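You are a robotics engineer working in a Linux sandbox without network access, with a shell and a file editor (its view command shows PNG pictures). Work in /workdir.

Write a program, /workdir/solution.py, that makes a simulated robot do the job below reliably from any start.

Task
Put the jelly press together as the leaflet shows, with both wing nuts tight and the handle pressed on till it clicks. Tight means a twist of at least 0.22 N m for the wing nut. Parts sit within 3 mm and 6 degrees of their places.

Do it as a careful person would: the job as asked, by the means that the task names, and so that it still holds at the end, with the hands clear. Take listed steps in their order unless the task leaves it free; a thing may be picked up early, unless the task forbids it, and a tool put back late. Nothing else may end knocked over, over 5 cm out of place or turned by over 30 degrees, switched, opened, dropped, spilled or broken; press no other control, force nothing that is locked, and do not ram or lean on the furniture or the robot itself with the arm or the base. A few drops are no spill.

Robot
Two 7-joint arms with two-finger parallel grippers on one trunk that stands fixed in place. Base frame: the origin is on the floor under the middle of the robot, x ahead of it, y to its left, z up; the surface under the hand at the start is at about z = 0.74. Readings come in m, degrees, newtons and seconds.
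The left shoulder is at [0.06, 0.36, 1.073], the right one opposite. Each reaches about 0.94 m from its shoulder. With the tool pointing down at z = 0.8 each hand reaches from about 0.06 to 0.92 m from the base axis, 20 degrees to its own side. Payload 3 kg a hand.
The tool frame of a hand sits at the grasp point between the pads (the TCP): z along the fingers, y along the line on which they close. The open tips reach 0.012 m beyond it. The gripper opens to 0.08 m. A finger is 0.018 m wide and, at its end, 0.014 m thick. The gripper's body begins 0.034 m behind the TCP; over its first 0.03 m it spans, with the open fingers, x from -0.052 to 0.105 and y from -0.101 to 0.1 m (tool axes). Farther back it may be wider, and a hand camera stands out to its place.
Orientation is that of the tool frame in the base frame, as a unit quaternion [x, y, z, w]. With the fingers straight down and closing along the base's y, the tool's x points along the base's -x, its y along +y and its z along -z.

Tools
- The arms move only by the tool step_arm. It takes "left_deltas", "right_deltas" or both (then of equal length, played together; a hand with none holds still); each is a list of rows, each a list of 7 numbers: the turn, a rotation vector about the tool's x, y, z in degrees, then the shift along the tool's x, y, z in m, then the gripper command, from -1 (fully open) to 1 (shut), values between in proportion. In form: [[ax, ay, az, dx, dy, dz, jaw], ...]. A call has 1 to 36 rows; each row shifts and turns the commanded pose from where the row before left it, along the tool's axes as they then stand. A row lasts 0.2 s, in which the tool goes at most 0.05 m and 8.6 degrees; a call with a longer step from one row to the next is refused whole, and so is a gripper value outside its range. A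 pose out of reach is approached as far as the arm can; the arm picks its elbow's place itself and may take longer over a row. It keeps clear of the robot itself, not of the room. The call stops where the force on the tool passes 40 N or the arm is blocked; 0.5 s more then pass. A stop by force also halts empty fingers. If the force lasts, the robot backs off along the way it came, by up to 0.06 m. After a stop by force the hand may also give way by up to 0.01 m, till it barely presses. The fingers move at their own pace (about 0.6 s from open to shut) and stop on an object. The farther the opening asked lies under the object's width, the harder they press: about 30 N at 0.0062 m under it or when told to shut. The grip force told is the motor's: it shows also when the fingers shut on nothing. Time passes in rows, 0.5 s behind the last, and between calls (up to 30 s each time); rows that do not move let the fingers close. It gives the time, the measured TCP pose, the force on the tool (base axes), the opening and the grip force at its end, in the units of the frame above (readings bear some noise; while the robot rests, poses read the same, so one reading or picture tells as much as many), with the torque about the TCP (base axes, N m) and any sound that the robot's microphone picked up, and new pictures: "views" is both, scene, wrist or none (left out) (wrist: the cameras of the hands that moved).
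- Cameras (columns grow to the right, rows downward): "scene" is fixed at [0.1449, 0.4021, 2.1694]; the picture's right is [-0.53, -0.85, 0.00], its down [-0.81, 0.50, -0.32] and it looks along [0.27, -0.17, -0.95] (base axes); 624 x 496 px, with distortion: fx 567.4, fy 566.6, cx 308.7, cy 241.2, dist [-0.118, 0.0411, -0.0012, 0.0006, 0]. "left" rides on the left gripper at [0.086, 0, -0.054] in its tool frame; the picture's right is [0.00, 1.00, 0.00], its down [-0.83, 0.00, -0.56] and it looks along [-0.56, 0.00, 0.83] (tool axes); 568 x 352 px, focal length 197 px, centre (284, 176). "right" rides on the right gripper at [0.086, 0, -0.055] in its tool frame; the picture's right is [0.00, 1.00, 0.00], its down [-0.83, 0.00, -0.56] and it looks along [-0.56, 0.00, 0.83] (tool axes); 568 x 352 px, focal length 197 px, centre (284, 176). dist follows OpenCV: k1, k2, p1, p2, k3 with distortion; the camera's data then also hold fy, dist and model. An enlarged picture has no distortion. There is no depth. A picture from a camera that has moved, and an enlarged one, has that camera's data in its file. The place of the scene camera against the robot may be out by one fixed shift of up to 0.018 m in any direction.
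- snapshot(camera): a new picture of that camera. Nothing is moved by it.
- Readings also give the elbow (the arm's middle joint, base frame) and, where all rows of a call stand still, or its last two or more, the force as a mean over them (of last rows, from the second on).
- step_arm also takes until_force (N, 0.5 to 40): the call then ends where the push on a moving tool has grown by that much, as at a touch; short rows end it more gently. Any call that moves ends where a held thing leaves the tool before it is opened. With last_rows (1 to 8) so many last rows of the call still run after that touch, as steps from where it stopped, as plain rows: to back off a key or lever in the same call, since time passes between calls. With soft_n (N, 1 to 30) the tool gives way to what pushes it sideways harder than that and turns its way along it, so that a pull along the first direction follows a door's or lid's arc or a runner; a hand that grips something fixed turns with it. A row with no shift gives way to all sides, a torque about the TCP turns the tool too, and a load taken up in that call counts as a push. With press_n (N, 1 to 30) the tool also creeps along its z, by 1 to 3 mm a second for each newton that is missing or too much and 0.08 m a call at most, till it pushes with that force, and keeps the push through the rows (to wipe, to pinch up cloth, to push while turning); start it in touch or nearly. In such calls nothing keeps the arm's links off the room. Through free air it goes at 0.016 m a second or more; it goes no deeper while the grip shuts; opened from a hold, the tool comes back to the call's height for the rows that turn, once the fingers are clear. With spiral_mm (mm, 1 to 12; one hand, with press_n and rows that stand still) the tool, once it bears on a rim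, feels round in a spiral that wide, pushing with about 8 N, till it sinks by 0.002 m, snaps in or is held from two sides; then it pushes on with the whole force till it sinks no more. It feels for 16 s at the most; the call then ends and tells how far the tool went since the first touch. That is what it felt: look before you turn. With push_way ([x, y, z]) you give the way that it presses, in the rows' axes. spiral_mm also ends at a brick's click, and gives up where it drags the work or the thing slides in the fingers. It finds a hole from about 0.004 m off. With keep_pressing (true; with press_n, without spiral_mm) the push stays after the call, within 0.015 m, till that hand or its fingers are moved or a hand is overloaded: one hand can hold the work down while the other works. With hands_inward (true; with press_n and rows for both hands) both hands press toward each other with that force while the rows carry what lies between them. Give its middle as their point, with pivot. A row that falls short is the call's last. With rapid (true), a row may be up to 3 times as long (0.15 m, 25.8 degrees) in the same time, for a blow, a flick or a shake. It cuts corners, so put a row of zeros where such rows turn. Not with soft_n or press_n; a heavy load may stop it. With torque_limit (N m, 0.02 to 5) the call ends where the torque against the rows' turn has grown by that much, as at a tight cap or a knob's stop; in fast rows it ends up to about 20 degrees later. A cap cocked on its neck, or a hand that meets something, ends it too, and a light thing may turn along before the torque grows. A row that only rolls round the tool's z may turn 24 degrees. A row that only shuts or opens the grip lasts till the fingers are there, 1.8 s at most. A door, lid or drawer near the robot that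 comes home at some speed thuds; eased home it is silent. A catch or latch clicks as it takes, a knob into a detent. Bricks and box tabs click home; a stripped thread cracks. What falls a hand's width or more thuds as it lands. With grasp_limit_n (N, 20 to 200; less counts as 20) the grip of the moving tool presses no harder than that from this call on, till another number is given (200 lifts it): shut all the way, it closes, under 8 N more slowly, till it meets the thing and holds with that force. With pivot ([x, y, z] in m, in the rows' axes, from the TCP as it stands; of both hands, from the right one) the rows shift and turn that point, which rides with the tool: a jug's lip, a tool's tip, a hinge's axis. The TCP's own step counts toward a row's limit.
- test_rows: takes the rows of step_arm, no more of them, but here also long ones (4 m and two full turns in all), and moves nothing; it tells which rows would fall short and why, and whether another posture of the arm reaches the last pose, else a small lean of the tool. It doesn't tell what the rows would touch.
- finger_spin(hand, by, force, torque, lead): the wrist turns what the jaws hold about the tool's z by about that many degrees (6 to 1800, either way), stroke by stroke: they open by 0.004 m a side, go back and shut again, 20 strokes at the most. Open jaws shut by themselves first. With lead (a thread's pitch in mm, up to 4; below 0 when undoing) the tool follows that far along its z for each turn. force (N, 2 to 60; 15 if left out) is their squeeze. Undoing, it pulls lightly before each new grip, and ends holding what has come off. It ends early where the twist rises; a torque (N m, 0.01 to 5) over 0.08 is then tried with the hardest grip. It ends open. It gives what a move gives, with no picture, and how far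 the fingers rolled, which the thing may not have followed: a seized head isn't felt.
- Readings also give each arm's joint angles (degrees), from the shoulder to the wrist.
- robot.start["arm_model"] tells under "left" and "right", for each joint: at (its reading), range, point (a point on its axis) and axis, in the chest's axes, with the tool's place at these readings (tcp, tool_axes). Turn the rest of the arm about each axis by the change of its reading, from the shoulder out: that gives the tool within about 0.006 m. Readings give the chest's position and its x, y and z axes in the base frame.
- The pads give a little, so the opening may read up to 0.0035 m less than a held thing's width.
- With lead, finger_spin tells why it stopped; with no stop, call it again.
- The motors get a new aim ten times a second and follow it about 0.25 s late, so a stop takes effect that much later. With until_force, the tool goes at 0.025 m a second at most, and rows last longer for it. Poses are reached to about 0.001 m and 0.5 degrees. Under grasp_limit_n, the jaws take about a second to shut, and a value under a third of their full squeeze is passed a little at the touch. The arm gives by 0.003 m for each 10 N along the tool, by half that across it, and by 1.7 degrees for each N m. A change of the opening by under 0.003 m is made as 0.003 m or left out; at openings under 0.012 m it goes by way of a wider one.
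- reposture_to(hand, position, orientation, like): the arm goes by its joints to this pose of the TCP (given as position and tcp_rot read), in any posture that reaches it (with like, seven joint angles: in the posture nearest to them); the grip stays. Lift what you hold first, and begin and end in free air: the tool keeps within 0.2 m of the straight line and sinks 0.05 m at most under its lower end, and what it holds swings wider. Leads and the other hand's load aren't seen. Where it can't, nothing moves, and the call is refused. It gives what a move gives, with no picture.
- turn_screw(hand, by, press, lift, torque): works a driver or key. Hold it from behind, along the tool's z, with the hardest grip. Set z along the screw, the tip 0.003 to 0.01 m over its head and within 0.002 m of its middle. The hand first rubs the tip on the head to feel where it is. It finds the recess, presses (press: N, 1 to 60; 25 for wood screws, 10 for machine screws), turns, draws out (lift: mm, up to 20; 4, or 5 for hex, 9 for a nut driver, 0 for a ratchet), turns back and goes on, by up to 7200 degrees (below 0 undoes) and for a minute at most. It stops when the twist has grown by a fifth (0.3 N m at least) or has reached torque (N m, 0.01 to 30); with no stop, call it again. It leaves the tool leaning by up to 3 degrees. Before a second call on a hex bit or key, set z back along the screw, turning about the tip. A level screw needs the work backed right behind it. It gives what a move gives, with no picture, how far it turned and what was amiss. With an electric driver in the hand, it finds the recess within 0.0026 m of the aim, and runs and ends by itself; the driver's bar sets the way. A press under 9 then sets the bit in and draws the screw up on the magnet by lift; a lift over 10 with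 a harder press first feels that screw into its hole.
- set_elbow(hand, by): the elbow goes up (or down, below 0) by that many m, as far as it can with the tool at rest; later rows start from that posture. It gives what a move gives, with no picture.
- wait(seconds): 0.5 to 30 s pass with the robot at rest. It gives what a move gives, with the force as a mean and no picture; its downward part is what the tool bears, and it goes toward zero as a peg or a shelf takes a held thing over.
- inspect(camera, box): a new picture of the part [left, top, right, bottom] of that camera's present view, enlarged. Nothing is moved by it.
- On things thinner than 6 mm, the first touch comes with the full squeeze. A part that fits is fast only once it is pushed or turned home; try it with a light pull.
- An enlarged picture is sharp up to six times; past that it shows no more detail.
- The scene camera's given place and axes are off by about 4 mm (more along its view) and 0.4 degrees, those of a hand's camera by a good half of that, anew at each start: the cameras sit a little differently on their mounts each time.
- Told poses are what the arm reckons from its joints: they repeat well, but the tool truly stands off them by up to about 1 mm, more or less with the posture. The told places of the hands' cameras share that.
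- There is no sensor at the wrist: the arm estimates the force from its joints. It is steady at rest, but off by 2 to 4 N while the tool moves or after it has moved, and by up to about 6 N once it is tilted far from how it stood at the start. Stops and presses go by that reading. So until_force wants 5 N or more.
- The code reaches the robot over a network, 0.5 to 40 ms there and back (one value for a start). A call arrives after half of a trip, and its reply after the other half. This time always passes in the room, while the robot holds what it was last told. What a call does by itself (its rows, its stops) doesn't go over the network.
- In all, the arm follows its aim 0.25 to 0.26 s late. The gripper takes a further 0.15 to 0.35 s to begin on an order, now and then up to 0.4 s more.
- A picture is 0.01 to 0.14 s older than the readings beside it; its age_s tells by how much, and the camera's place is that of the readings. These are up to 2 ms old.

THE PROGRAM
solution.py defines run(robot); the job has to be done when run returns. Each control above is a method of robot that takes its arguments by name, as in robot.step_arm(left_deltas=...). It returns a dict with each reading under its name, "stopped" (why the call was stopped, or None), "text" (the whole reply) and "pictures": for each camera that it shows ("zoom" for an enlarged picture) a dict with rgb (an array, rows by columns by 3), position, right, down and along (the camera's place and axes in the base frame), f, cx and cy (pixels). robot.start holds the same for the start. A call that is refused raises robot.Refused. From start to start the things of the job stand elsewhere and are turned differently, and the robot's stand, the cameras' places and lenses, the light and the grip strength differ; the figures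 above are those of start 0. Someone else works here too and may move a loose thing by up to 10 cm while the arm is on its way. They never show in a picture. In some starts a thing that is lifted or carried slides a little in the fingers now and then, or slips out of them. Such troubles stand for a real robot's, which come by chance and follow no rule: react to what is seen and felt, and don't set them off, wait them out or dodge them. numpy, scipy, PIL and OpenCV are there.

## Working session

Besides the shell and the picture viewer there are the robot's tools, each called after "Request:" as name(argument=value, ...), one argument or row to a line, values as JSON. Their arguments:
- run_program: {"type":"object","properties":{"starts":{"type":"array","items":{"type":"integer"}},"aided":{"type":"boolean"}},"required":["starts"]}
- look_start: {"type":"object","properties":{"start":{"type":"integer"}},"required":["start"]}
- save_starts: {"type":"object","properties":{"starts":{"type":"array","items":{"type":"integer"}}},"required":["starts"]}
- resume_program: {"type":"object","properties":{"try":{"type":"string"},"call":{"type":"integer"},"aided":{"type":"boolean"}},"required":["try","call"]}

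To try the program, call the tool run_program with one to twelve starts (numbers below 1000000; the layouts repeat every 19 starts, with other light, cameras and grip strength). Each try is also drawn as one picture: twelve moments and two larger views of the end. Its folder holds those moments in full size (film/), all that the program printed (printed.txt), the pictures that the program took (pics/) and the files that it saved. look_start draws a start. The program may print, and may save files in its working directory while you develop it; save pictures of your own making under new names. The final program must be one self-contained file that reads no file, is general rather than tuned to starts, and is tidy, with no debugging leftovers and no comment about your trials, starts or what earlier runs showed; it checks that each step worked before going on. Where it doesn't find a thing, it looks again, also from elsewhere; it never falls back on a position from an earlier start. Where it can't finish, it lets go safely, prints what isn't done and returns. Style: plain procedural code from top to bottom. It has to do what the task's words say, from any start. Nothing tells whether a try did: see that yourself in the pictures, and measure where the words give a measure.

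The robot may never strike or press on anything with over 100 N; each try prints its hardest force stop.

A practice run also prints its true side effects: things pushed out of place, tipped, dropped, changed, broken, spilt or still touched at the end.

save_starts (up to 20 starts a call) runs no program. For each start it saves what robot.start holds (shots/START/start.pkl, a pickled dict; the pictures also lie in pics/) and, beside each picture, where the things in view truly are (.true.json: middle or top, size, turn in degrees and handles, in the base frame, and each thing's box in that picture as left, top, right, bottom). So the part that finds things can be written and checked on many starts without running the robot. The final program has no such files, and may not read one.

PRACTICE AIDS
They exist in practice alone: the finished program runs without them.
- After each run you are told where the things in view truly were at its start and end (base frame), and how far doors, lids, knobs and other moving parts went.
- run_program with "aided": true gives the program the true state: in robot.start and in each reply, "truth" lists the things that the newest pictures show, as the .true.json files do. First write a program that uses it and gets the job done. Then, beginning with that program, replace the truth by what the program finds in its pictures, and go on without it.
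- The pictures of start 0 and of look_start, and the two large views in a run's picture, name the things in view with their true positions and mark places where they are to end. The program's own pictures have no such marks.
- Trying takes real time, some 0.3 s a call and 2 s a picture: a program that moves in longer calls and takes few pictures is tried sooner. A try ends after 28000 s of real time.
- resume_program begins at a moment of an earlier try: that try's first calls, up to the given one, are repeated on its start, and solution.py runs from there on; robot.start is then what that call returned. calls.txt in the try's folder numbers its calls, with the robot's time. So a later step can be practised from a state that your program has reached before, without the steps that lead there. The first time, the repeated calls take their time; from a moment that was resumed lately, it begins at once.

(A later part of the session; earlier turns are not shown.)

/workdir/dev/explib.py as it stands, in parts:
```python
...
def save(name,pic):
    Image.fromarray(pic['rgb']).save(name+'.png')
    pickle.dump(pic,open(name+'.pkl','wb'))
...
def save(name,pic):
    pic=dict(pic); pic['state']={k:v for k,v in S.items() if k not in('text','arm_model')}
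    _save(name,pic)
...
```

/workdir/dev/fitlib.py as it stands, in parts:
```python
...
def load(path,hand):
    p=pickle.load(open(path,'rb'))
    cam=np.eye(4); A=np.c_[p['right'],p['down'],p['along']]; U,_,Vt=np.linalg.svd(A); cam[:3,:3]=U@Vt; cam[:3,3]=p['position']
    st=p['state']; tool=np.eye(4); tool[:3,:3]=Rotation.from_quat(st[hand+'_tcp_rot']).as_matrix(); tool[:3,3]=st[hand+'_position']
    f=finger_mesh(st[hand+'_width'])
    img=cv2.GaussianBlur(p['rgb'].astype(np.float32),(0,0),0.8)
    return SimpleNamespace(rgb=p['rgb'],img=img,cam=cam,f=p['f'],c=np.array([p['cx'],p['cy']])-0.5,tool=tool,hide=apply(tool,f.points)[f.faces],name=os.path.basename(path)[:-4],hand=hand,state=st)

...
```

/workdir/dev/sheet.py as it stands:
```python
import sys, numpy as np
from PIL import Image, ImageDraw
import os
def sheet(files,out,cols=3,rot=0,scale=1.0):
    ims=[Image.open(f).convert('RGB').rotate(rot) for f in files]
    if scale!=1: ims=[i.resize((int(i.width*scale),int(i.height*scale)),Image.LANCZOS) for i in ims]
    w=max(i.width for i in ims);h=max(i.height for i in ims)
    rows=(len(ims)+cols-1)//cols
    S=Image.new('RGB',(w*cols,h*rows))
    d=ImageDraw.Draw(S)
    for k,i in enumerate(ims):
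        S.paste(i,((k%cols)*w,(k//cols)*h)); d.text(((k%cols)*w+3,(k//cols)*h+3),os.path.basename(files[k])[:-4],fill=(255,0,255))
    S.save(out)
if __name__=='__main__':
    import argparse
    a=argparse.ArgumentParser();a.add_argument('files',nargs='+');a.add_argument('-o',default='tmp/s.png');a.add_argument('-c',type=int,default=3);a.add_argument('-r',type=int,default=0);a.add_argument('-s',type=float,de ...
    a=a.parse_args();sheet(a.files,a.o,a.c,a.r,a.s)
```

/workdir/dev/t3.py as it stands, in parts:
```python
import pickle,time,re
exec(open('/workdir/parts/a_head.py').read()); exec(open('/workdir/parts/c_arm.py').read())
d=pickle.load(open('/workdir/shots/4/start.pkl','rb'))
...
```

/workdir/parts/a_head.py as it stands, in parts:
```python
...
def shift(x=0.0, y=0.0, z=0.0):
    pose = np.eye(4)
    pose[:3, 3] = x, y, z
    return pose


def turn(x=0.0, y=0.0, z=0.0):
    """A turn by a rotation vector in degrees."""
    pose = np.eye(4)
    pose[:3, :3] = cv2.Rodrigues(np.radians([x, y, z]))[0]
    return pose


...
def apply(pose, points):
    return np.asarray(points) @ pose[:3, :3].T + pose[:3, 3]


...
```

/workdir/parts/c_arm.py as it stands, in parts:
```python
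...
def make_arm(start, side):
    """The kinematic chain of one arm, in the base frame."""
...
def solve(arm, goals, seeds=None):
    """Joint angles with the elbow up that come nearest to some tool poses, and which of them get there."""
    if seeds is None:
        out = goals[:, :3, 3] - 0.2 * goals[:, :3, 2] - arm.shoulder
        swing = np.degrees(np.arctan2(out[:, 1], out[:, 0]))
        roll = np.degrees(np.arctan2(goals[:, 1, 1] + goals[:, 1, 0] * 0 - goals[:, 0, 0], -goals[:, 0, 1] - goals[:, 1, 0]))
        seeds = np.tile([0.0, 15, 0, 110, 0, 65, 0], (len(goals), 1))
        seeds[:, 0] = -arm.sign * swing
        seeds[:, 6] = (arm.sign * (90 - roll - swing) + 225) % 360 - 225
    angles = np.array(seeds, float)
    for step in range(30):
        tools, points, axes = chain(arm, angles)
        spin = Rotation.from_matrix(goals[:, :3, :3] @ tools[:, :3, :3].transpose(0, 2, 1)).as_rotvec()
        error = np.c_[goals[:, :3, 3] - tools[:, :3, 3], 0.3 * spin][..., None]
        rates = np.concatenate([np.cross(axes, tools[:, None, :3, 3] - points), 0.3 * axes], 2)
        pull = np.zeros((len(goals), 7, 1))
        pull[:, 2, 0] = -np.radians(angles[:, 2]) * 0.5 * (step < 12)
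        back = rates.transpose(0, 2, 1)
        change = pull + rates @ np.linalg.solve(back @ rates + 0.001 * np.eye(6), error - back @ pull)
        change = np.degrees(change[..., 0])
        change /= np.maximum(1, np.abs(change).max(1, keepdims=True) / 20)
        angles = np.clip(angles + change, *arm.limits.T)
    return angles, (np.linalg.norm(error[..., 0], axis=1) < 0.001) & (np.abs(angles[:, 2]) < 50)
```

```bash
cd /workdir; python - <<'E'
s=open('/workdir/parts/c_arm.py').read()
s=s.replace("roll = np.degrees(np.arctan2(goals[:, 1, 1] + goals[:, 1, 0] * 0 - goals[:, 0, 0], -goals[:, 0, 1] - goals[:, 1, 0]))","yaw = np.degrees(np.arctan2(-goals[:, 0, 1] - goals[:, 1, 0], goals[:, 1, 1] - goals[:, 0, 0]))")
s=s.replace("(90 - roll - swing)","(yaw - swing)")
open('/workdir/parts/c_arm.py','w').write(s)
E
cat > dev/x_survey.py <<'E'

import pickle
DOWN=turn(y=180)
def run(robot):
    S=dict(robot.start); arms={s:make_arm(robot.start,s) for s in('left','right')}
    def go(side,T):
        q,ok=solve(arms[side],T[None])
        t0=S['clock']
        try:
            r=robot.reposture_to(hand=side,position=T[:3,3].tolist(),orientation=Rotation.from_matrix(T[:3,:3]).as_quat().tolist(),like=q[0].tolist())
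        except robot.Refused as e:
            print('refused',e); return
        S.update({k:v for k,v in r.items() if k!='pictures'})
        print(side,np.round((np.array(S[side+'_position'])-T[:3,3])*1000,1),np.round(np.array(S[side+'_joint angles'])-q[0]),round(S['clock']-t0,1),r['stopped'])
    def shot(side,name,box=None):
        r=robot.snapshot(camera=side) if box is None else robot.inspect(camera=side,box=box)
        p=dict(list(r['pictures'].values())[0]); p['state']={k:v for k,v in S.items() if k not in('text','arm_model','pictures','truth')}
        p['truth']=r.get('truth'); pickle.dump(p,open(name+'.pkl','wb'))
    for side in arms:
        s=arms[side].sign
        go(side,shift(0.33,0.62*s,1.15)@turn(z=45*s)@DOWN)
    for side in arms:
        s=arms[side].sign
        go(side,shift(0.46,0.36*s,1.17)@DOWN); shot(side,f'v_{side}0'); shot(side,f'f_{side}',[144,140,424,313.5])
        go(side,shift(0.46,0.02*s,1.17)@DOWN); shot(side,f'v_{side}1')
        go(side,shift(0.33,0.62*s,1.15)@turn(z=45*s)@DOWN)
E
cat parts/a_head.py parts/c_arm.py dev/x_survey.py > solution.py
```

```text
(no output)
```

Request:
run_program(
  starts=[0],
  aided=true,
)

```text
start 0: the program ran to its end; ended at 21 s after 14 calls; force stops 0; side effects: none; picture: runs/012_start0/film.png
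truly, at the start (base frame, m): press base middle [0.729, 0.16, 0.852], turned -89.0 degrees; juice cup middle [0.495, 0.428, 0.763], turned 120.0 degrees; juice pan middle [0.759, 0.42, 0.752], turned -174.0 degrees; oak stave middle [0.475, -0.057, 0.794], turned 2.0 degrees; oak stave middle [0.478, -0.119, 0.794], turned 2.0 degrees; oak stave middle [0.48, -0.181, 0.794], turned 2.0 degrees; oak stave middle [0.482, -0.243, 0.794], turned 2.0 degrees; oak stave middle [0.535, -0.055, 0.794], turned 2.0 degrees; oak stave middle [0.538, -0.117, 0.794], turned 2.0 degrees; oak stave middle [0.54, -0.179, 0.794], turned 2.0 degrees; oak stave middle [0.542, -0.241, 0.794], turned 2.0 degrees; basket hoop middle [0.72, -0.066, 0.748], turned -105.0 degrees; press ram middle [0.511, 0.549, 0.788], turned 83.0 degrees; cross beam middle [0.7, -0.316, 0.793], turned -41.0 degrees; wing nut middle [0.859, 0.561, 0.749], turned -10.0 degrees; wing nut middle [0.667, -0.177, 0.749], turned 37.0 degrees
truly, at the end (base frame, m): press base middle [0.729, 0.16, 0.852], turned -89.0 degrees; juice cup middle [0.495, 0.428, 0.763], turned 120.0 degrees; juice pan middle [0.759, 0.42, 0.752], turned -174.0 degrees; oak stave middle [0.475, -0.057, 0.794], turned 2.0 degrees; oak stave middle [0.478, -0.119, 0.794], turned 2.0 degrees; oak stave middle [0.48, -0.181, 0.794], turned 2.0 degrees; oak stave middle [0.482, -0.243, 0.794], turned 2.0 degrees; oak stave middle [0.535, -0.055, 0.794], turned 2.0 degrees; oak stave middle [0.538, -0.117, 0.794], turned 2.0 degrees; oak stave middle [0.54, -0.179, 0.794], turned 2.0 degrees; oak stave middle [0.542, -0.241, 0.794], turned 2.0 degrees; basket hoop middle [0.72, -0.066, 0.748], turned -105.0 degrees; press ram middle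 [0.511, 0.549, 0.788], turned 83.0 degrees; cross beam middle [0.7, -0.316, 0.793], turned -41.0 degrees; wing nut middle [0.859, 0.561, 0.749], turned -10.0 degrees; wing nut middle [0.667, -0.177, 0.749], turned 37.0 degrees
left [ 0.4 -0.6 -0.4] [ 1.  0. -1. -0. -0.  0.  1.] 2.9 None
right [ 0.7  0.7 -0.6] [ 1. -0. -1.  0. -1. -0.  1.] 2.9 None
left [ 0.9 -0.5 -0.2] [-0.  0.  0.  0.  0. -0.  0.] 1.9 None
left [0.  0.2 0.6] [-3. -0.  3.  0.  0. -0. -0.] 2.7 None
left [ 0.4 -0.9 -0.1] [ 2.  0. -1. -0. -0.  0.  1.] 3.8 None
right [ 0.1  0.8 -0.6] [-0.  0.  0. -0.  0.  0. -0.] 1.9 None
right [ 0.1  0.8 -0.5] [-2.  0.  2. -0.  0.  0. -0.] 1.9 None
right [ 0.4 -0.4 -0.5] [ 1. -0. -1.  0. -1. -0.  1.] 3.1 None
```

View /workdir/runs/012_start0/film.png

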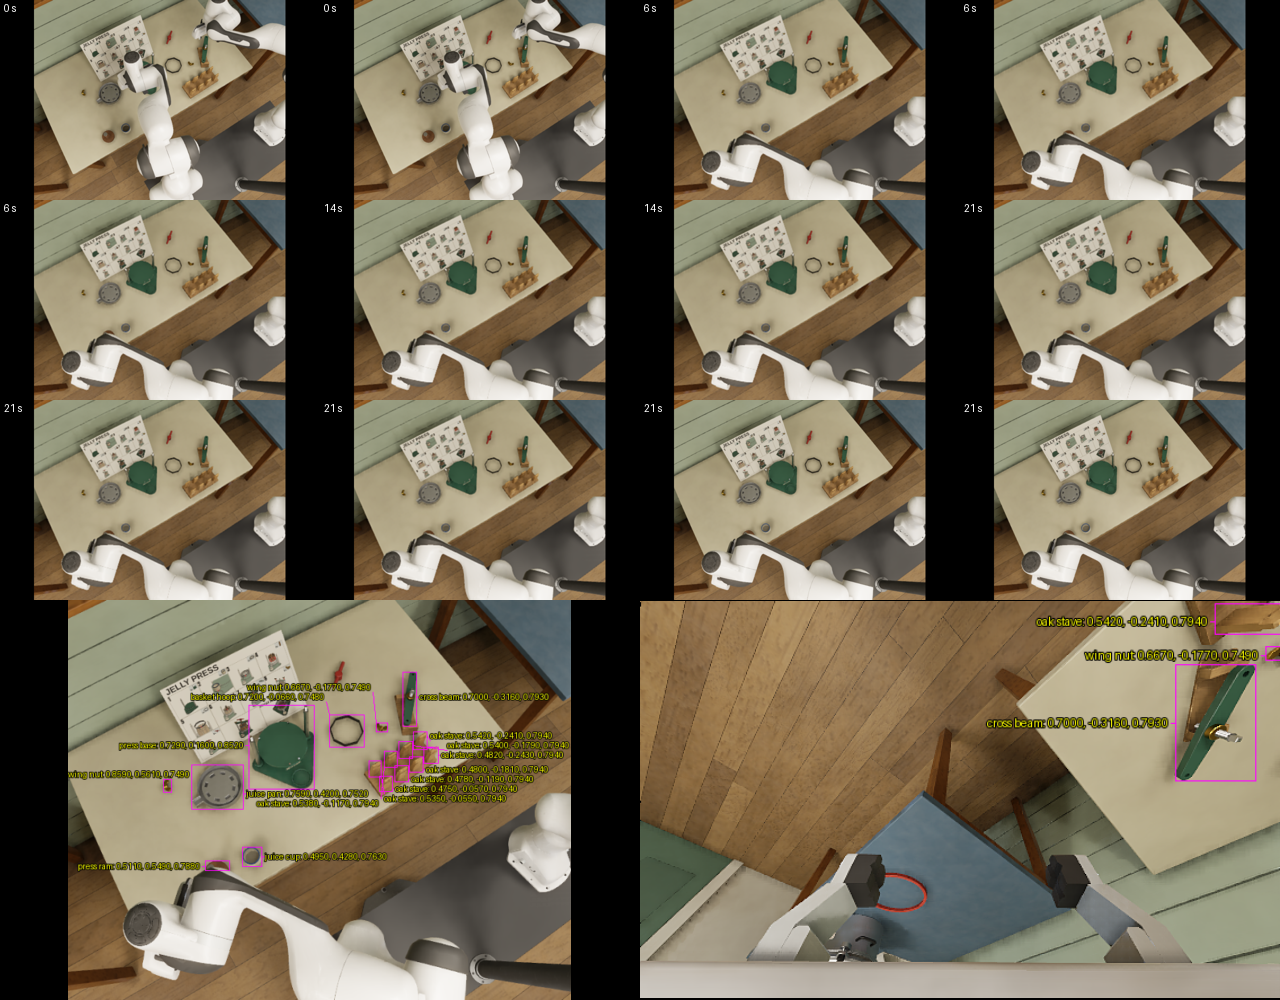

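```bash
cd /workdir; ls runs/012_start0/pics; python dev/sheet.py runs/012_start0/pics/*.png -o tmp/s.png -c 3
```

```text
000_left.json
000_left.png
000_right.json
000_right.png
000_scene.json
000_scene.png
005_left.json
005_left.png
006_zoom.json
006_zoom.png
008_left.json
008_left.png
012_right.json
012_right.png
013_zoom.json
013_zoom.png
015_right.json
015_right.png
```

View /workdir/tmp/s.png

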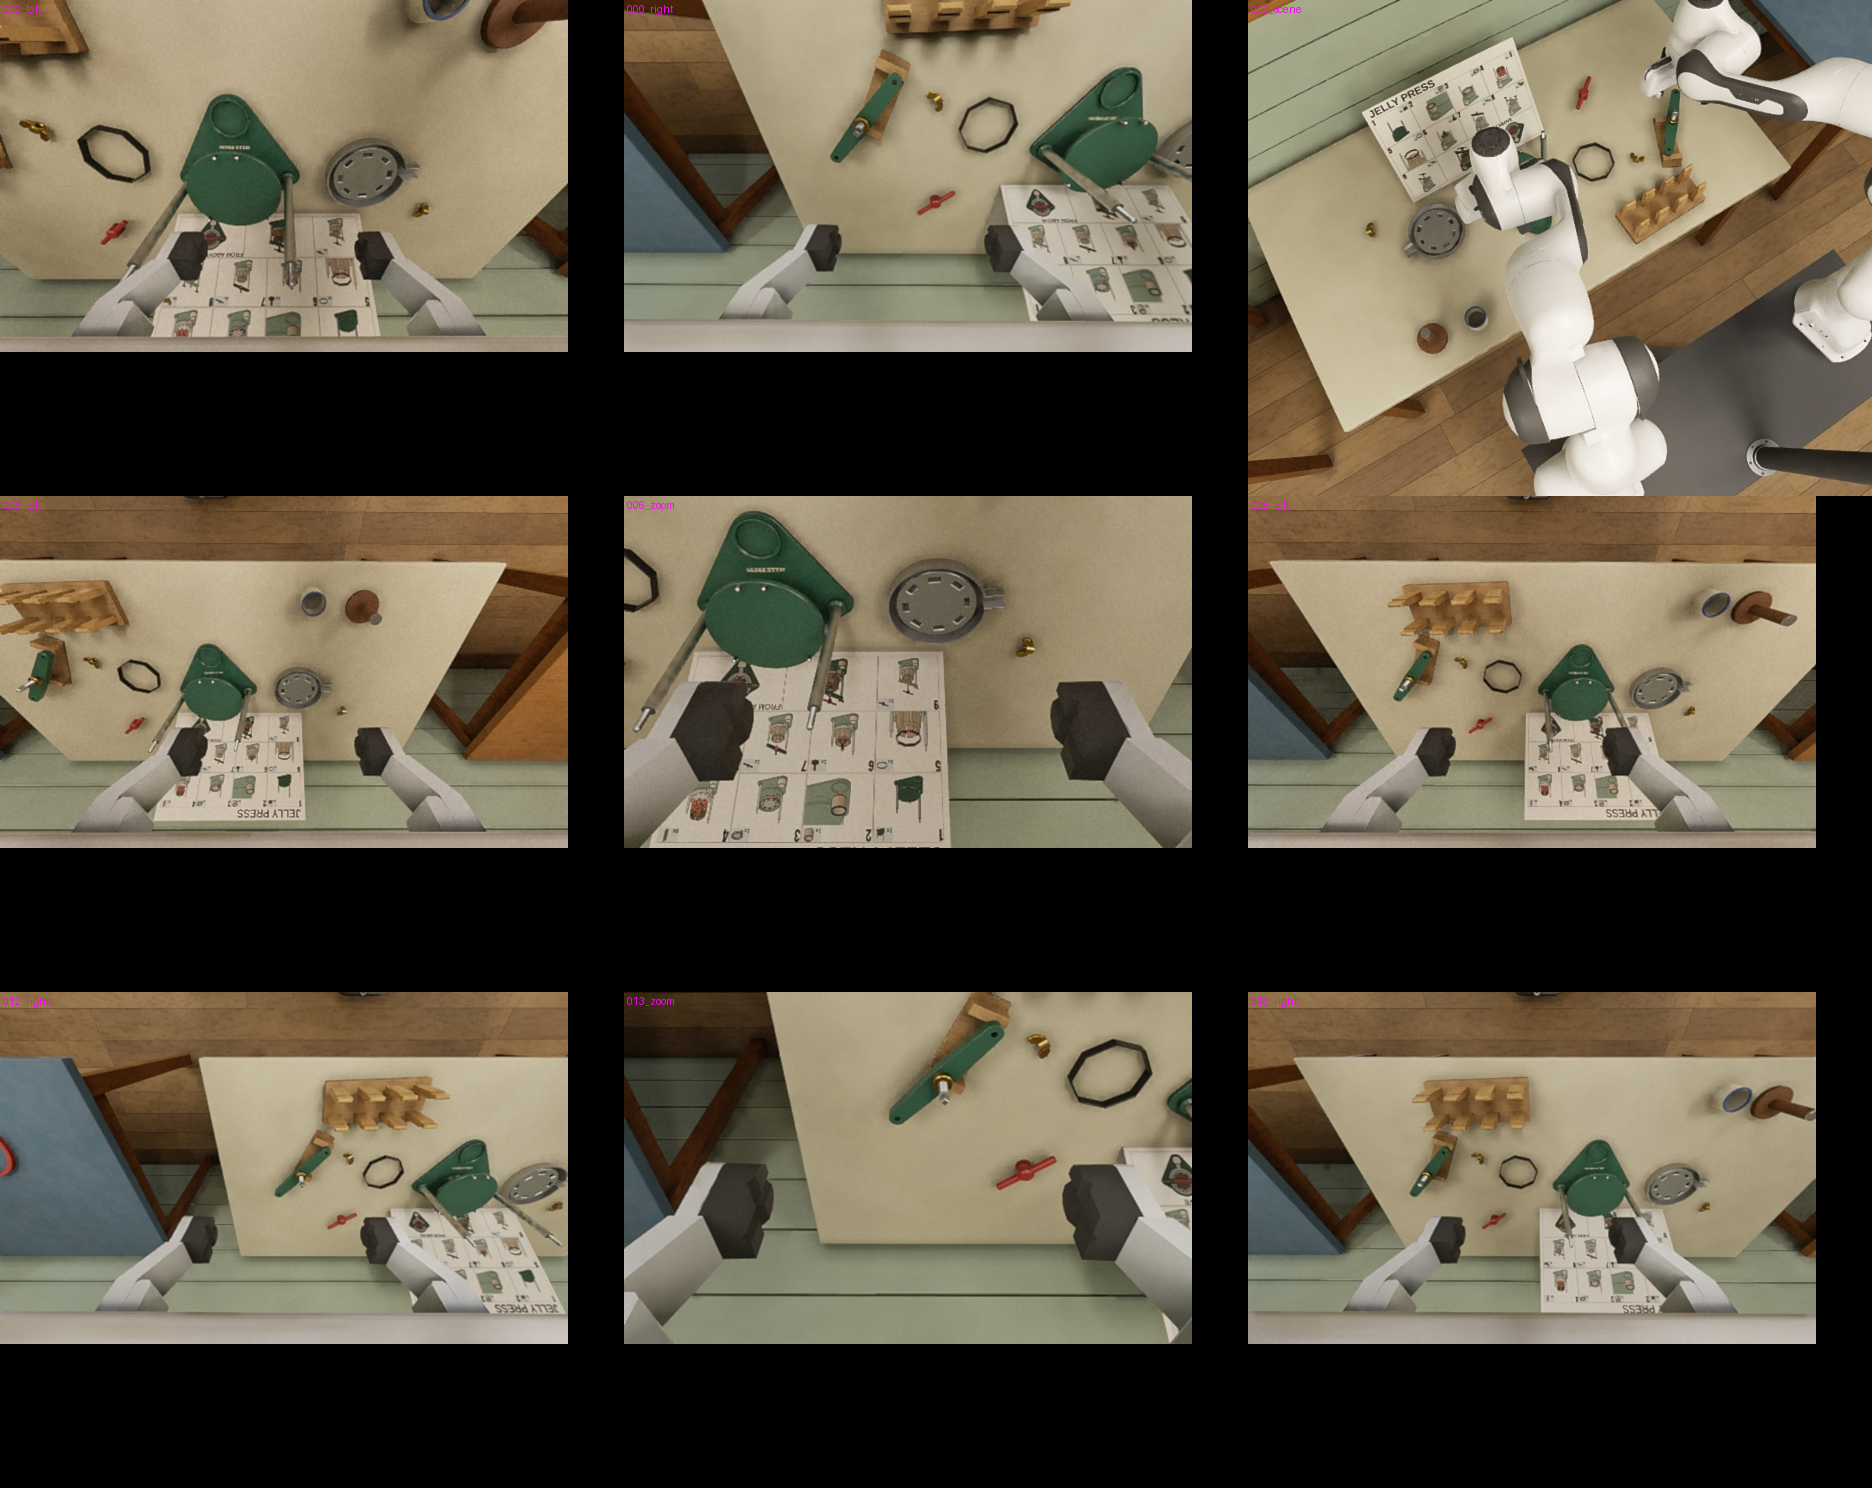

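```bash
cd /workdir; python - <<'E'
import pickle,numpy as np,cv2
d=pickle.load(open('shots/4/start.pkl','rb')); p=d['pictures']['scene']
K=np.array([[p['f'],0,p['cx']],[0,p['fy'],p['cy']],[0,0,1]])
for uv in [(456,149),(191,163),(337,112),(148,72)]:
    x,y=cv2.undistortPoints(np.array([[uv]],float),K,np.array(p['dist']))[0,0]
    r=np.array(p['right'])*x+np.array(p['down'])*y+np.array(p['along']); o=np.array(p['position'])
    print(o+r*(0.75-o[2])/r[2])
E
python - <<'E'
s=open('/workdir/dev/x_survey.py').read()
s=s.replace("shift(0.46,0.36*s,1.17)","shift(0.39,0.36*s,1.19)").replace("shift(0.46,0.02*s,1.17)","shift(0.42,0.02*s,1.19)")
s=s.replace("        print(side,np.round","        if r['stopped']: print(side,np.round")
s+='''
    if abs(robot.start['left_position'][0]-0.5887)<0.002:
        c=np.array([0.745,-0.225,0.75])
        for k,(yaw,t) in enumerate([(0,0),(70,10),(-70,10),(0,-15)]):
            R=turn(z=yaw)@DOWN@turn(y=-t)
            T=shift(*(c-0.26*apply(R,[-0.5617,0,0.8274])-apply(R,[0.086,0,-0.0545])))@R
            go('right',shift(z=0.1)@T); go('right',T); shot('right',f'rest_{k}',[184,114,384,238]); go('right',shift(z=0.1)@T)
        go('right',shift(0.65,-0.25,1.15)@turn(z=40)@DOWN); shot('right','leaf_0')
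        go('right',shift(0.65,0.0,1.15)@turn(z=0)@DOWN@turn(y=-15)); shot('right','leaf_1')
        go('right',shift(0.75,-0.3,1.0)@turn(z=70)@DOWN@turn(y=-15)); shot('right','leaf_2')
'''
open('/workdir/dev/x_survey.py','w').write(s)
E
cat parts/a_head.py parts/c_arm.py dev/x_survey.py > solution.py
```

```text
[ 0.71383702 -0.34248511  0.75      ]
[0.84617509 0.36226554 0.75      ]
[ 0.8929096 -0.0547823  0.75     ]
[1.14432209 0.43144345 0.75      ]
```

```bash
cd /workdir; sed -i 's/c=np.array(\[0.745,-0.225,0.75\])/c=np.array([0.714,-0.342,0.75])/' dev/x_survey.py; cat parts/a_head.py parts/c_arm.py dev/x_survey.py > solution.py
```

```text
(no output)
```

Request:
run_program(
  starts=[4,6,9,12,14,16,17,2],
  aided=true,
)

```text
start 4: the program ran to its end; ended at 49 s after 36 calls; force stops 0; side effects: none; picture: runs/013_start4/film.png
truly, at the start (base frame, m): press base middle [0.565, 0.08, 0.852], turned -88.0 degrees; juice cup middle [0.522, 0.301, 0.763], turned -55.0 degrees; juice pan middle [0.7, 0.348, 0.752], turned 156.0 degrees; oak stave middle [0.439, -0.137, 0.794], turned 6.0 degrees; oak stave middle [0.445, -0.198, 0.794], turned 6.0 degrees; oak stave middle [0.451, -0.26, 0.794], turned 6.0 degrees; oak stave middle [0.457, -0.322, 0.794], turned 6.0 degrees; oak stave middle [0.499, -0.131, 0.794], turned 6.0 degrees; oak stave middle [0.505, -0.193, 0.794], turned 6.0 degrees; oak stave middle [0.511, -0.254, 0.794], turned 6.0 degrees; oak stave middle [0.516, -0.316, 0.794], turned 6.0 degrees; basket hoop middle [0.634, -0.131, 0.748], turned -95.0 degrees; press ram middle [0.508, 0.579, 0.788], turned -77.0 degrees; cross beam middle [0.858, -0.291, 0.757], turned 117.0 degrees; wing nut middle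 [0.507, 0.494, 0.749], turned -146.0 degrees; wing nut middle [0.628, -0.43, 0.749], turned 125.0 degrees
truly, at the end (base frame, m): press base middle [0.565, 0.08, 0.852], turned -88.0 degrees; juice cup middle [0.522, 0.301, 0.763], turned -55.0 degrees; juice pan middle [0.7, 0.348, 0.752], turned 156.0 degrees; oak stave middle [0.439, -0.137, 0.794], turned 6.0 degrees; oak stave middle [0.445, -0.198, 0.794], turned 6.0 degrees; oak stave middle [0.451, -0.26, 0.794], turned 6.0 degrees; oak stave middle [0.457, -0.322, 0.794], turned 6.0 degrees; oak stave middle [0.499, -0.131, 0.794], turned 6.0 degrees; oak stave middle [0.505, -0.193, 0.794], turned 6.0 degrees; oak stave middle [0.511, -0.254, 0.794], turned 6.0 degrees; oak stave middle [0.516, -0.316, 0.794], turned 6.0 degrees; basket hoop middle [0.634, -0.131, 0.748], turned -95.0 degrees; press ram middle [0.508, 0.579, 0.788], turned -77.0 degrees; cross beam middle [0.858, -0.291, 0.757], turned 117.0 degrees; wing nut middle [0.507, 0.494, 0.749], turned -146.0 degrees; wing nut middle [0.628, -0.43, 0.749], turned 125.0 degrees

start 6: the program ran to its end; ended at 20 s after 14 calls; force stops 0; side effects: none; picture: runs/013_start6/film.png
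truly, at the start (base frame, m): press base middle [0.571, 0.089, 0.852], turned -95.0 degrees; juice cup middle [0.409, 0.3, 0.763], turned 64.0 degrees; juice pan middle [0.58, 0.343, 0.752], turned -107.0 degrees; oak stave middle [0.385, -0.12, 0.794], turned 1.0 degrees; oak stave middle [0.386, -0.182, 0.794], turned 1.0 degrees; oak stave middle [0.386, -0.244, 0.794], turned 1.0 degrees; oak stave middle [0.387, -0.306, 0.794], turned 1.0 degrees; oak stave middle [0.445, -0.119, 0.794], turned 1.0 degrees; oak stave middle [0.446, -0.181, 0.794], turned 1.0 degrees; oak stave middle [0.446, -0.243, 0.794], turned 1.0 degrees; oak stave middle [0.447, -0.305, 0.794], turned 1.0 degrees; basket hoop middle [0.562, -0.12, 0.748], turned -81.0 degrees; press ram middle [0.555, 0.526, 0.788], turned -163.0 degrees; cross beam middle [0.845, -0.169, 0.786], turned -3.0 degrees; wing nut middle [0.726, 0.413, 0.749], turned 10.0 degrees; wing nut middle [0.599, -0.274, 0.749], turned -51.0 degrees
truly, at the end (base frame, m): press base middle [0.571, 0.089, 0.852], turned -95.0 degrees; juice cup middle [0.409, 0.3, 0.763], turned 64.0 degrees; juice pan middle [0.58, 0.343, 0.752], turned -107.0 degrees; oak stave middle [0.385, -0.12, 0.794], turned 1.0 degrees; oak stave middle [0.386, -0.182, 0.794], turned 1.0 degrees; oak stave middle [0.386, -0.244, 0.794], turned 1.0 degrees; oak stave middle [0.387, -0.306, 0.794], turned 1.0 degrees; oak stave middle [0.445, -0.119, 0.794], turned 1.0 degrees; oak stave middle [0.446, -0.181, 0.794], turned 1.0 degrees; oak stave middle [0.446, -0.243, 0.794], turned 1.0 degrees; oak stave middle [0.447, -0.305, 0.794], turned 1.0 degrees; basket hoop middle [0.562, -0.12, 0.748], turned -81.0 degrees; press ram middle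 [0.555, 0.526, 0.788], turned -163.0 degrees; cross beam middle [0.845, -0.169, 0.786], turned -3.0 degrees; wing nut middle [0.726, 0.413, 0.749], turned 10.0 degrees; wing nut middle [0.599, -0.274, 0.749], turned -51.0 degrees

start 9: the program ran to its end; ended at 19 s after 14 calls; force stops 0; side effects: none; picture: runs/013_start9/film.png
truly, at the start (base frame, m): press base middle [0.593, 0.11, 0.852], turned -90.0 degrees; juice cup middle [0.544, 0.458, 0.763], turned -93.0 degrees; juice pan middle [0.641, 0.322, 0.752], turned -89.0 degrees; oak stave middle [0.471, -0.135, 0.794], turned -10.0 degrees; oak stave middle [0.461, -0.196, 0.794], turned -10.0 degrees; oak stave middle [0.45, -0.257, 0.794], turned -10.0 degrees; oak stave middle [0.44, -0.318, 0.794], turned -10.0 degrees; oak stave middle [0.53, -0.145, 0.794], turned -10.0 degrees; oak stave middle [0.52, -0.206, 0.794], turned -10.0 degrees; oak stave middle [0.509, -0.267, 0.794], turned -10.0 degrees; oak stave middle [0.499, -0.328, 0.794], turned -10.0 degrees; basket hoop middle [0.65, -0.121, 0.748], turned 165.0 degrees; press ram middle [0.48, 0.347, 0.788], turned 121.0 degrees; cross beam middle [0.738, -0.43, 0.786], turned -130.0 degrees; wing nut middle [0.627, 0.459, 0.749], turned 164.0 degrees; wing nut middle [0.67, -0.238, 0.749], turned -114.0 degrees
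truly, at the end (base frame, m): press base middle [0.593, 0.11, 0.852], turned -90.0 degrees; juice cup middle [0.544, 0.458, 0.763], turned -93.0 degrees; juice pan middle [0.641, 0.322, 0.752], turned -89.0 degrees; oak stave middle [0.471, -0.135, 0.794], turned -10.0 degrees; oak stave middle [0.461, -0.196, 0.794], turned -10.0 degrees; oak stave middle [0.45, -0.257, 0.794], turned -10.0 degrees; oak stave middle [0.44, -0.318, 0.794], turned -10.0 degrees; oak stave middle [0.53, -0.145, 0.794], turned -10.0 degrees; oak stave middle [0.52, -0.206, 0.794], turned -10.0 degrees; oak stave middle [0.509, -0.267, 0.794], turned -10.0 degrees; oak stave middle [0.499, -0.328, 0.794], turned -10.0 degrees; basket hoop middle [0.65, -0.121, 0.748], turned 165.0 degrees; press ram middle [0.48, 0.347, 0.788], turned 121.0 degrees; cross beam middle [0.738, -0.43, 0.786], turned -130.0 degrees; wing nut middle [0.627, 0.459, 0.749], turned 164.0 degrees; wing nut middle [0.67, -0.238, 0.749], turned -114.0 degrees

start 12: the program ran to its end; ended at 20 s after 14 calls; force stops 0; side effects: none; picture: runs/013_start12/film.png
truly, at the start (base frame, m): press base middle [0.593, 0.152, 0.852], turned -175.0 degrees; juice cup middle [0.398, 0.105, 0.763], turned -114.0 degrees; juice pan middle [0.548, 0.408, 0.752], turned 84.0 degrees; oak stave middle [0.325, -0.065, 0.794], turned 6.0 degrees; oak stave middle [0.331, -0.127, 0.794], turned 6.0 degrees; oak stave middle [0.338, -0.188, 0.794], turned 6.0 degrees; oak stave middle [0.345, -0.25, 0.794], turned 6.0 degrees; oak stave middle [0.384, -0.059, 0.794], turned 6.0 degrees; oak stave middle [0.391, -0.12, 0.794], turned 6.0 degrees; oak stave middle [0.398, -0.182, 0.794],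 turned 6.0 degrees; oak stave middle [0.405, -0.244, 0.794], turned 6.0 degrees; basket hoop middle [0.528, -0.143, 0.748], turned -108.0 degrees; press ram middle [0.627, 0.598, 0.788], turned 56.0 degrees; cross beam middle [0.658, -0.361, 0.782], turned 145.0 degrees; wing nut middle [0.385, 0.251, 0.749], turned 169.0 degrees; wing nut middle [0.318, 0.157, 0.749], turned -55.0 degrees
truly, at the end (base frame, m): press base middle [0.593, 0.152, 0.852], turned -175.0 degrees; juice cup middle [0.398, 0.105, 0.763], turned -114.0 degrees; juice pan middle [0.548, 0.408, 0.752], turned 84.0 degrees; oak stave middle [0.325, -0.065, 0.794], turned 6.0 degrees; oak stave middle [0.331, -0.127, 0.794], turned 6.0 degrees; oak stave middle [0.338, -0.188, 0.794], turned 6.0 degrees; oak stave middle [0.345, -0.25, 0.794], turned 6.0 degrees; oak stave middle [0.384, -0.059, 0.794], turned 6.0 degrees; oak stave middle [0.391, -0.12, 0.794], turned 6.0 degrees; oak stave middle [0.398, -0.182, 0.794], turned 6.0 degrees; oak stave middle [0.405, -0.244, 0.794], turned 6.0 degrees; basket hoop middle [0.528, -0.143, 0.748], turned -108.0 degrees; press ram middle [0.627, 0.598, 0.788], turned 56.0 degrees; cross beam middle [0.658, -0.361, 0.782], turned 145.0 degrees; wing nut middle [0.385, 0.251, 0.749], turned 169.0 degrees; wing nut middle [0.318, 0.157, 0.749], turned -55.0 degrees

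start 14: the program ran to its end; ended at 21 s after 14 calls; force stops 0; side effects: none; picture: runs/013_start14/film.png
truly, at the start (base frame, m): press base middle [0.477, 0.081, 0.852], turned 176.0 degrees; juice cup middle [0.309, 0.283, 0.763], turned 79.0 degrees; juice pan middle [0.483, 0.52, 0.752], turned -40.0 degrees; oak stave middle [0.336, -0.092, 0.794], turned -7.0 degrees; oak stave middle [0.328, -0.153, 0.794], turned -7.0 degrees; oak stave middle [0.321, -0.215, 0.794], turned -7.0 degrees; oak stave middle [0.314, -0.276, 0.794], turned -7.0 degrees; oak stave middle [0.395, -0.099, 0.794], turned -7.0 degrees; oak stave middle [0.388, -0.16, 0.794], turned -7.0 degrees; oak stave middle [0.38, -0.222, 0.794], turned -7.0 degrees; oak stave middle [0.373, -0.283, 0.794], turned -7.0 degrees; basket hoop middle [0.525, -0.133, 0.748], turned 18.0 degrees; press ram middle [0.689, 0.52, 0.788], turned 99.0 degrees; cross beam middle [0.565, -0.393, 0.757], turned 42.0 degrees; wing nut middle [0.593, 0.324, 0.749], turned -89.0 degrees; wing nut middle [0.683, -0.177, 0.749], turned -133.0 degrees
truly, at the end (base frame, m): press base middle [0.477, 0.081, 0.852], turned 176.0 degrees; juice cup middle [0.309, 0.283, 0.763], turned 79.0 degrees; juice pan middle [0.483, 0.52, 0.752], turned -40.0 degrees; oak stave middle [0.336, -0.092, 0.794], turned -7.0 degrees; oak stave middle [0.328, -0.153, 0.794], turned -7.0 degrees; oak stave middle [0.321, -0.215, 0.794], turned -7.0 degrees; oak stave middle [0.314, -0.276, 0.794], turned -7.0 degrees; oak stave middle [0.395, -0.099, 0.794], turned -7.0 degrees; oak stave middle [0.388, -0.16, 0.794], turned -7.0 degrees; oak stave middle [0.38, -0.222, 0.794], turned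 -7.0 degrees; oak stave middle [0.373, -0.283, 0.794], turned -7.0 degrees; basket hoop middle [0.525, -0.133, 0.748], turned 18.0 degrees; press ram middle [0.689, 0.52, 0.788], turned 99.0 degrees; cross beam middle [0.565, -0.393, 0.757], turned 42.0 degrees; wing nut middle [0.593, 0.324, 0.749], turned -89.0 degrees; wing nut middle [0.683, -0.177, 0.749], turned -133.0 degrees

start 16: the program ran to its end; ended at 21 s after 14 calls; force stops 0; side effects: none; picture: runs/013_start16/film.png
truly, at the start (base frame, m): press base middle [0.508, 0.035, 0.852], turned -69.0 degrees; juice cup middle [0.513, 0.35, 0.763], turned 99.0 degrees; juice pan middle [0.659, 0.289, 0.752], turned -90.0 degrees; oak stave middle [0.398, -0.185, 0.794], turned -5.0 degrees; oak stave middle [0.393, -0.247, 0.794], turned -5.0 degrees; oak stave middle [0.387, -0.309, 0.794], turned -5.0 degrees; oak stave middle [0.382, -0.371, 0.794], turned -5.0 degrees; oak stave middle [0.458, -0.191, 0.794], turned -5.0 degrees; oak stave middle [0.453, -0.253, 0.794], turned -5.0 degrees; oak stave middle [0.447, -0.314, 0.794], turned -5.0 degrees; oak stave middle [0.441, -0.376, 0.794], turned -5.0 degrees; basket hoop middle [0.596, -0.253, 0.748], turned -87.0 degrees; press ram middle [0.407, 0.265, 0.788], turned 175.0 degrees; cross beam middle [0.631, -0.464, 0.793], turned -27.0 degrees; wing nut middle [0.82, 0.452, 0.749], turned -99.0 degrees; wing nut middle [0.708, -0.097, 0.749], turned -19.0 degrees
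truly, at the end (base frame, m): press base middle [0.508, 0.035, 0.852], turned -69.0 degrees; juice cup middle [0.513, 0.35, 0.763], turned 99.0 degrees; juice pan middle [0.659, 0.289, 0.752], turned -90.0 degrees; oak stave middle [0.398, -0.185, 0.794], turned -5.0 degrees; oak stave middle [0.393, -0.247, 0.794], turned -5.0 degrees; oak stave middle [0.387, -0.309, 0.794], turned -5.0 degrees; oak stave middle [0.382, -0.371, 0.794], turned -5.0 degrees; oak stave middle [0.458, -0.191, 0.794], turned -5.0 degrees; oak stave middle [0.453, -0.253, 0.794], turned -5.0 degrees; oak stave middle [0.447, -0.314, 0.794], turned -5.0 degrees; oak stave middle [0.441, -0.376, 0.794], turned -5.0 degrees; basket hoop middle [0.596, -0.253, 0.748], turned -87.0 degrees; press ram middle [0.407, 0.265, 0.788], turned 175.0 degrees; cross beam middle [0.631, -0.464, 0.793], turned -27.0 degrees; wing nut middle [0.82, 0.452, 0.749], turned -99.0 degrees; wing nut middle [0.708, -0.097, 0.749], turned -19.0 degrees

start 17: the program ran to its end; ended at 20 s after 14 calls; force stops 0; side effects: none; picture: runs/013_start17/film.png
truly, at the start (base frame, m): press base middle [0.513, 0.002, 0.852], turned -89.0 degrees; juice cup middle [0.357, 0.456, 0.763], turned -105.0 degrees; juice pan middle [0.566, 0.226, 0.752], turned -99.0 degrees; oak stave middle [0.31, -0.179, 0.794], turned 1.0 degrees; oak stave middle [0.311, -0.241, 0.794], turned 1.0 degrees; oak stave middle [0.313, -0.303, 0.794], turned 1.0 degrees; oak stave middle [0.314, -0.365, 0.794], turned 1.0 degrees; oak stave middle [0.37, -0.178, 0.794], turned 1.0 degrees; oak stave middle [0.371, -0.24, 0.794], turned 1.0 degrees; oak stave middle [0.373, -0.302, 0.794], turned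 1.0 degrees; oak stave middle [0.374, -0.363, 0.794], turned 1.0 degrees; basket hoop middle [0.526, -0.246, 0.748], turned -59.0 degrees; press ram middle [0.57, 0.449, 0.788], turned -52.0 degrees; cross beam middle [0.732, -0.538, 0.757], turned -163.0 degrees; wing nut middle [0.396, 0.168, 0.749], turned 101.0 degrees; wing nut middle [0.703, -0.069, 0.749], turned 108.0 degrees
truly, at the end (base frame, m): press base middle [0.513, 0.002, 0.852], turned -89.0 degrees; juice cup middle [0.357, 0.456, 0.763], turned -105.0 degrees; juice pan middle [0.566, 0.226, 0.752], turned -99.0 degrees; oak stave middle [0.31, -0.179, 0.794], turned 1.0 degrees; oak stave middle [0.311, -0.241, 0.794], turned 1.0 degrees; oak stave middle [0.313, -0.303, 0.794], turned 1.0 degrees; oak stave middle [0.314, -0.365, 0.794], turned 1.0 degrees; oak stave middle [0.37, -0.178, 0.794], turned 1.0 degrees; oak stave middle [0.371, -0.24, 0.794], turned 1.0 degrees; oak stave middle [0.373, -0.302, 0.794], turned 1.0 degrees; oak stave middle [0.374, -0.363, 0.794], turned 1.0 degrees; basket hoop middle [0.526, -0.246, 0.748], turned -59.0 degrees; press ram middle [0.57, 0.449, 0.788], turned -52.0 degrees; cross beam middle [0.732, -0.538, 0.757], turned -163.0 degrees; wing nut middle [0.396, 0.168, 0.749], turned 101.0 degrees; wing nut middle [0.703, -0.069, 0.749], turned 108.0 degrees

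start 2: the program ran to its end; ended at 20 s after 14 calls; force stops 0; side effects: none; picture: runs/013_start2/film.png
truly, at the start (base frame, m): press base middle [0.604, 0.183, 0.852], turned 1.0 degrees; juice cup middle [0.422, 0.246, 0.763], turned -16.0 degrees; juice pan middle [0.542, 0.465, 0.752], turned -13.0 degrees; oak stave middle [0.37, -0.036, 0.794], turned 11.0 degrees; oak stave middle [0.382, -0.097, 0.794], turned 11.0 degrees; oak stave middle [0.394, -0.157, 0.794], turned 11.0 degrees; oak stave middle [0.405, -0.218, 0.794], turned 11.0 degrees; oak stave middle [0.429, -0.024, 0.794], turned 11.0 degrees; oak stave middle [0.441, -0.085, 0.794], turned 11.0 degrees; oak stave middle [0.452, -0.146, 0.794], turned 11.0 degrees; oak stave middle [0.464, -0.207, 0.794], turned 11.0 degrees; basket hoop middle [0.574, -0.111, 0.748], turned -98.0 degrees; press ram middle [0.384, 0.449, 0.788], turned -7.0 degrees; cross beam middle [0.73, -0.219, 0.781], turned 96.0 degrees; wing nut middle [0.712, 0.407, 0.749], turned -29.0 degrees; wing nut middle [0.344, -0.317, 0.749], turned 120.0 degrees
truly, at the end (base frame, m): press base middle [0.604, 0.183, 0.852], turned 1.0 degrees; juice cup middle [0.422, 0.246, 0.763], turned -16.0 degrees; juice pan middle [0.542, 0.465, 0.752], turned -13.0 degrees; oak stave middle [0.37, -0.036, 0.794], turned 11.0 degrees; oak stave middle [0.382, -0.097, 0.794], turned 11.0 degrees; oak stave middle [0.394, -0.157, 0.794], turned 11.0 degrees; oak stave middle [0.405, -0.218, 0.794], turned 11.0 degrees; oak stave middle [0.429, -0.024, 0.794], turned 11.0 degrees; oak stave middle [0.441, -0.085, 0.794], turned 11.0 degrees; oak stave middle [0.452, -0.146, 0.794], turned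 11.0 degrees; oak stave middle [0.464, -0.207, 0.794], turned 11.0 degrees; basket hoop middle [0.574, -0.111, 0.748], turned -98.0 degrees; press ram middle [0.384, 0.449, 0.788], turned -7.0 degrees; cross beam middle [0.73, -0.219, 0.781], turned 96.0 degrees; wing nut middle [0.712, 0.407, 0.749], turned -29.0 degrees; wing nut middle [0.344, -0.317, 0.749], turned 120.0 degrees
```

```bash
cd /workdir; ls runs
```

```text
002_start1
003_start0
004_start0
005_start0
006_start0
007_start4
008_start13
009_start0
010_start4
011_start4
012_start0
013_start12
013_start14
013_start16
013_start17
013_start2
013_start4
013_start6
013_start9
```

```bash
cd /workdir; python - <<'E'
import pickle,glob
from PIL import Image
for f in glob.glob('runs/013_start4/[rl]e*_?.pkl'):
    Image.fromarray(pickle.load(open(f,'rb'))['rgb']).save(f[:-4]+'.png')
E
python dev/sheet.py runs/013_start4/rest_?.png runs/013_start4/leaf_?.png -o tmp/s.png -c 3
```

```text
(no output)
```

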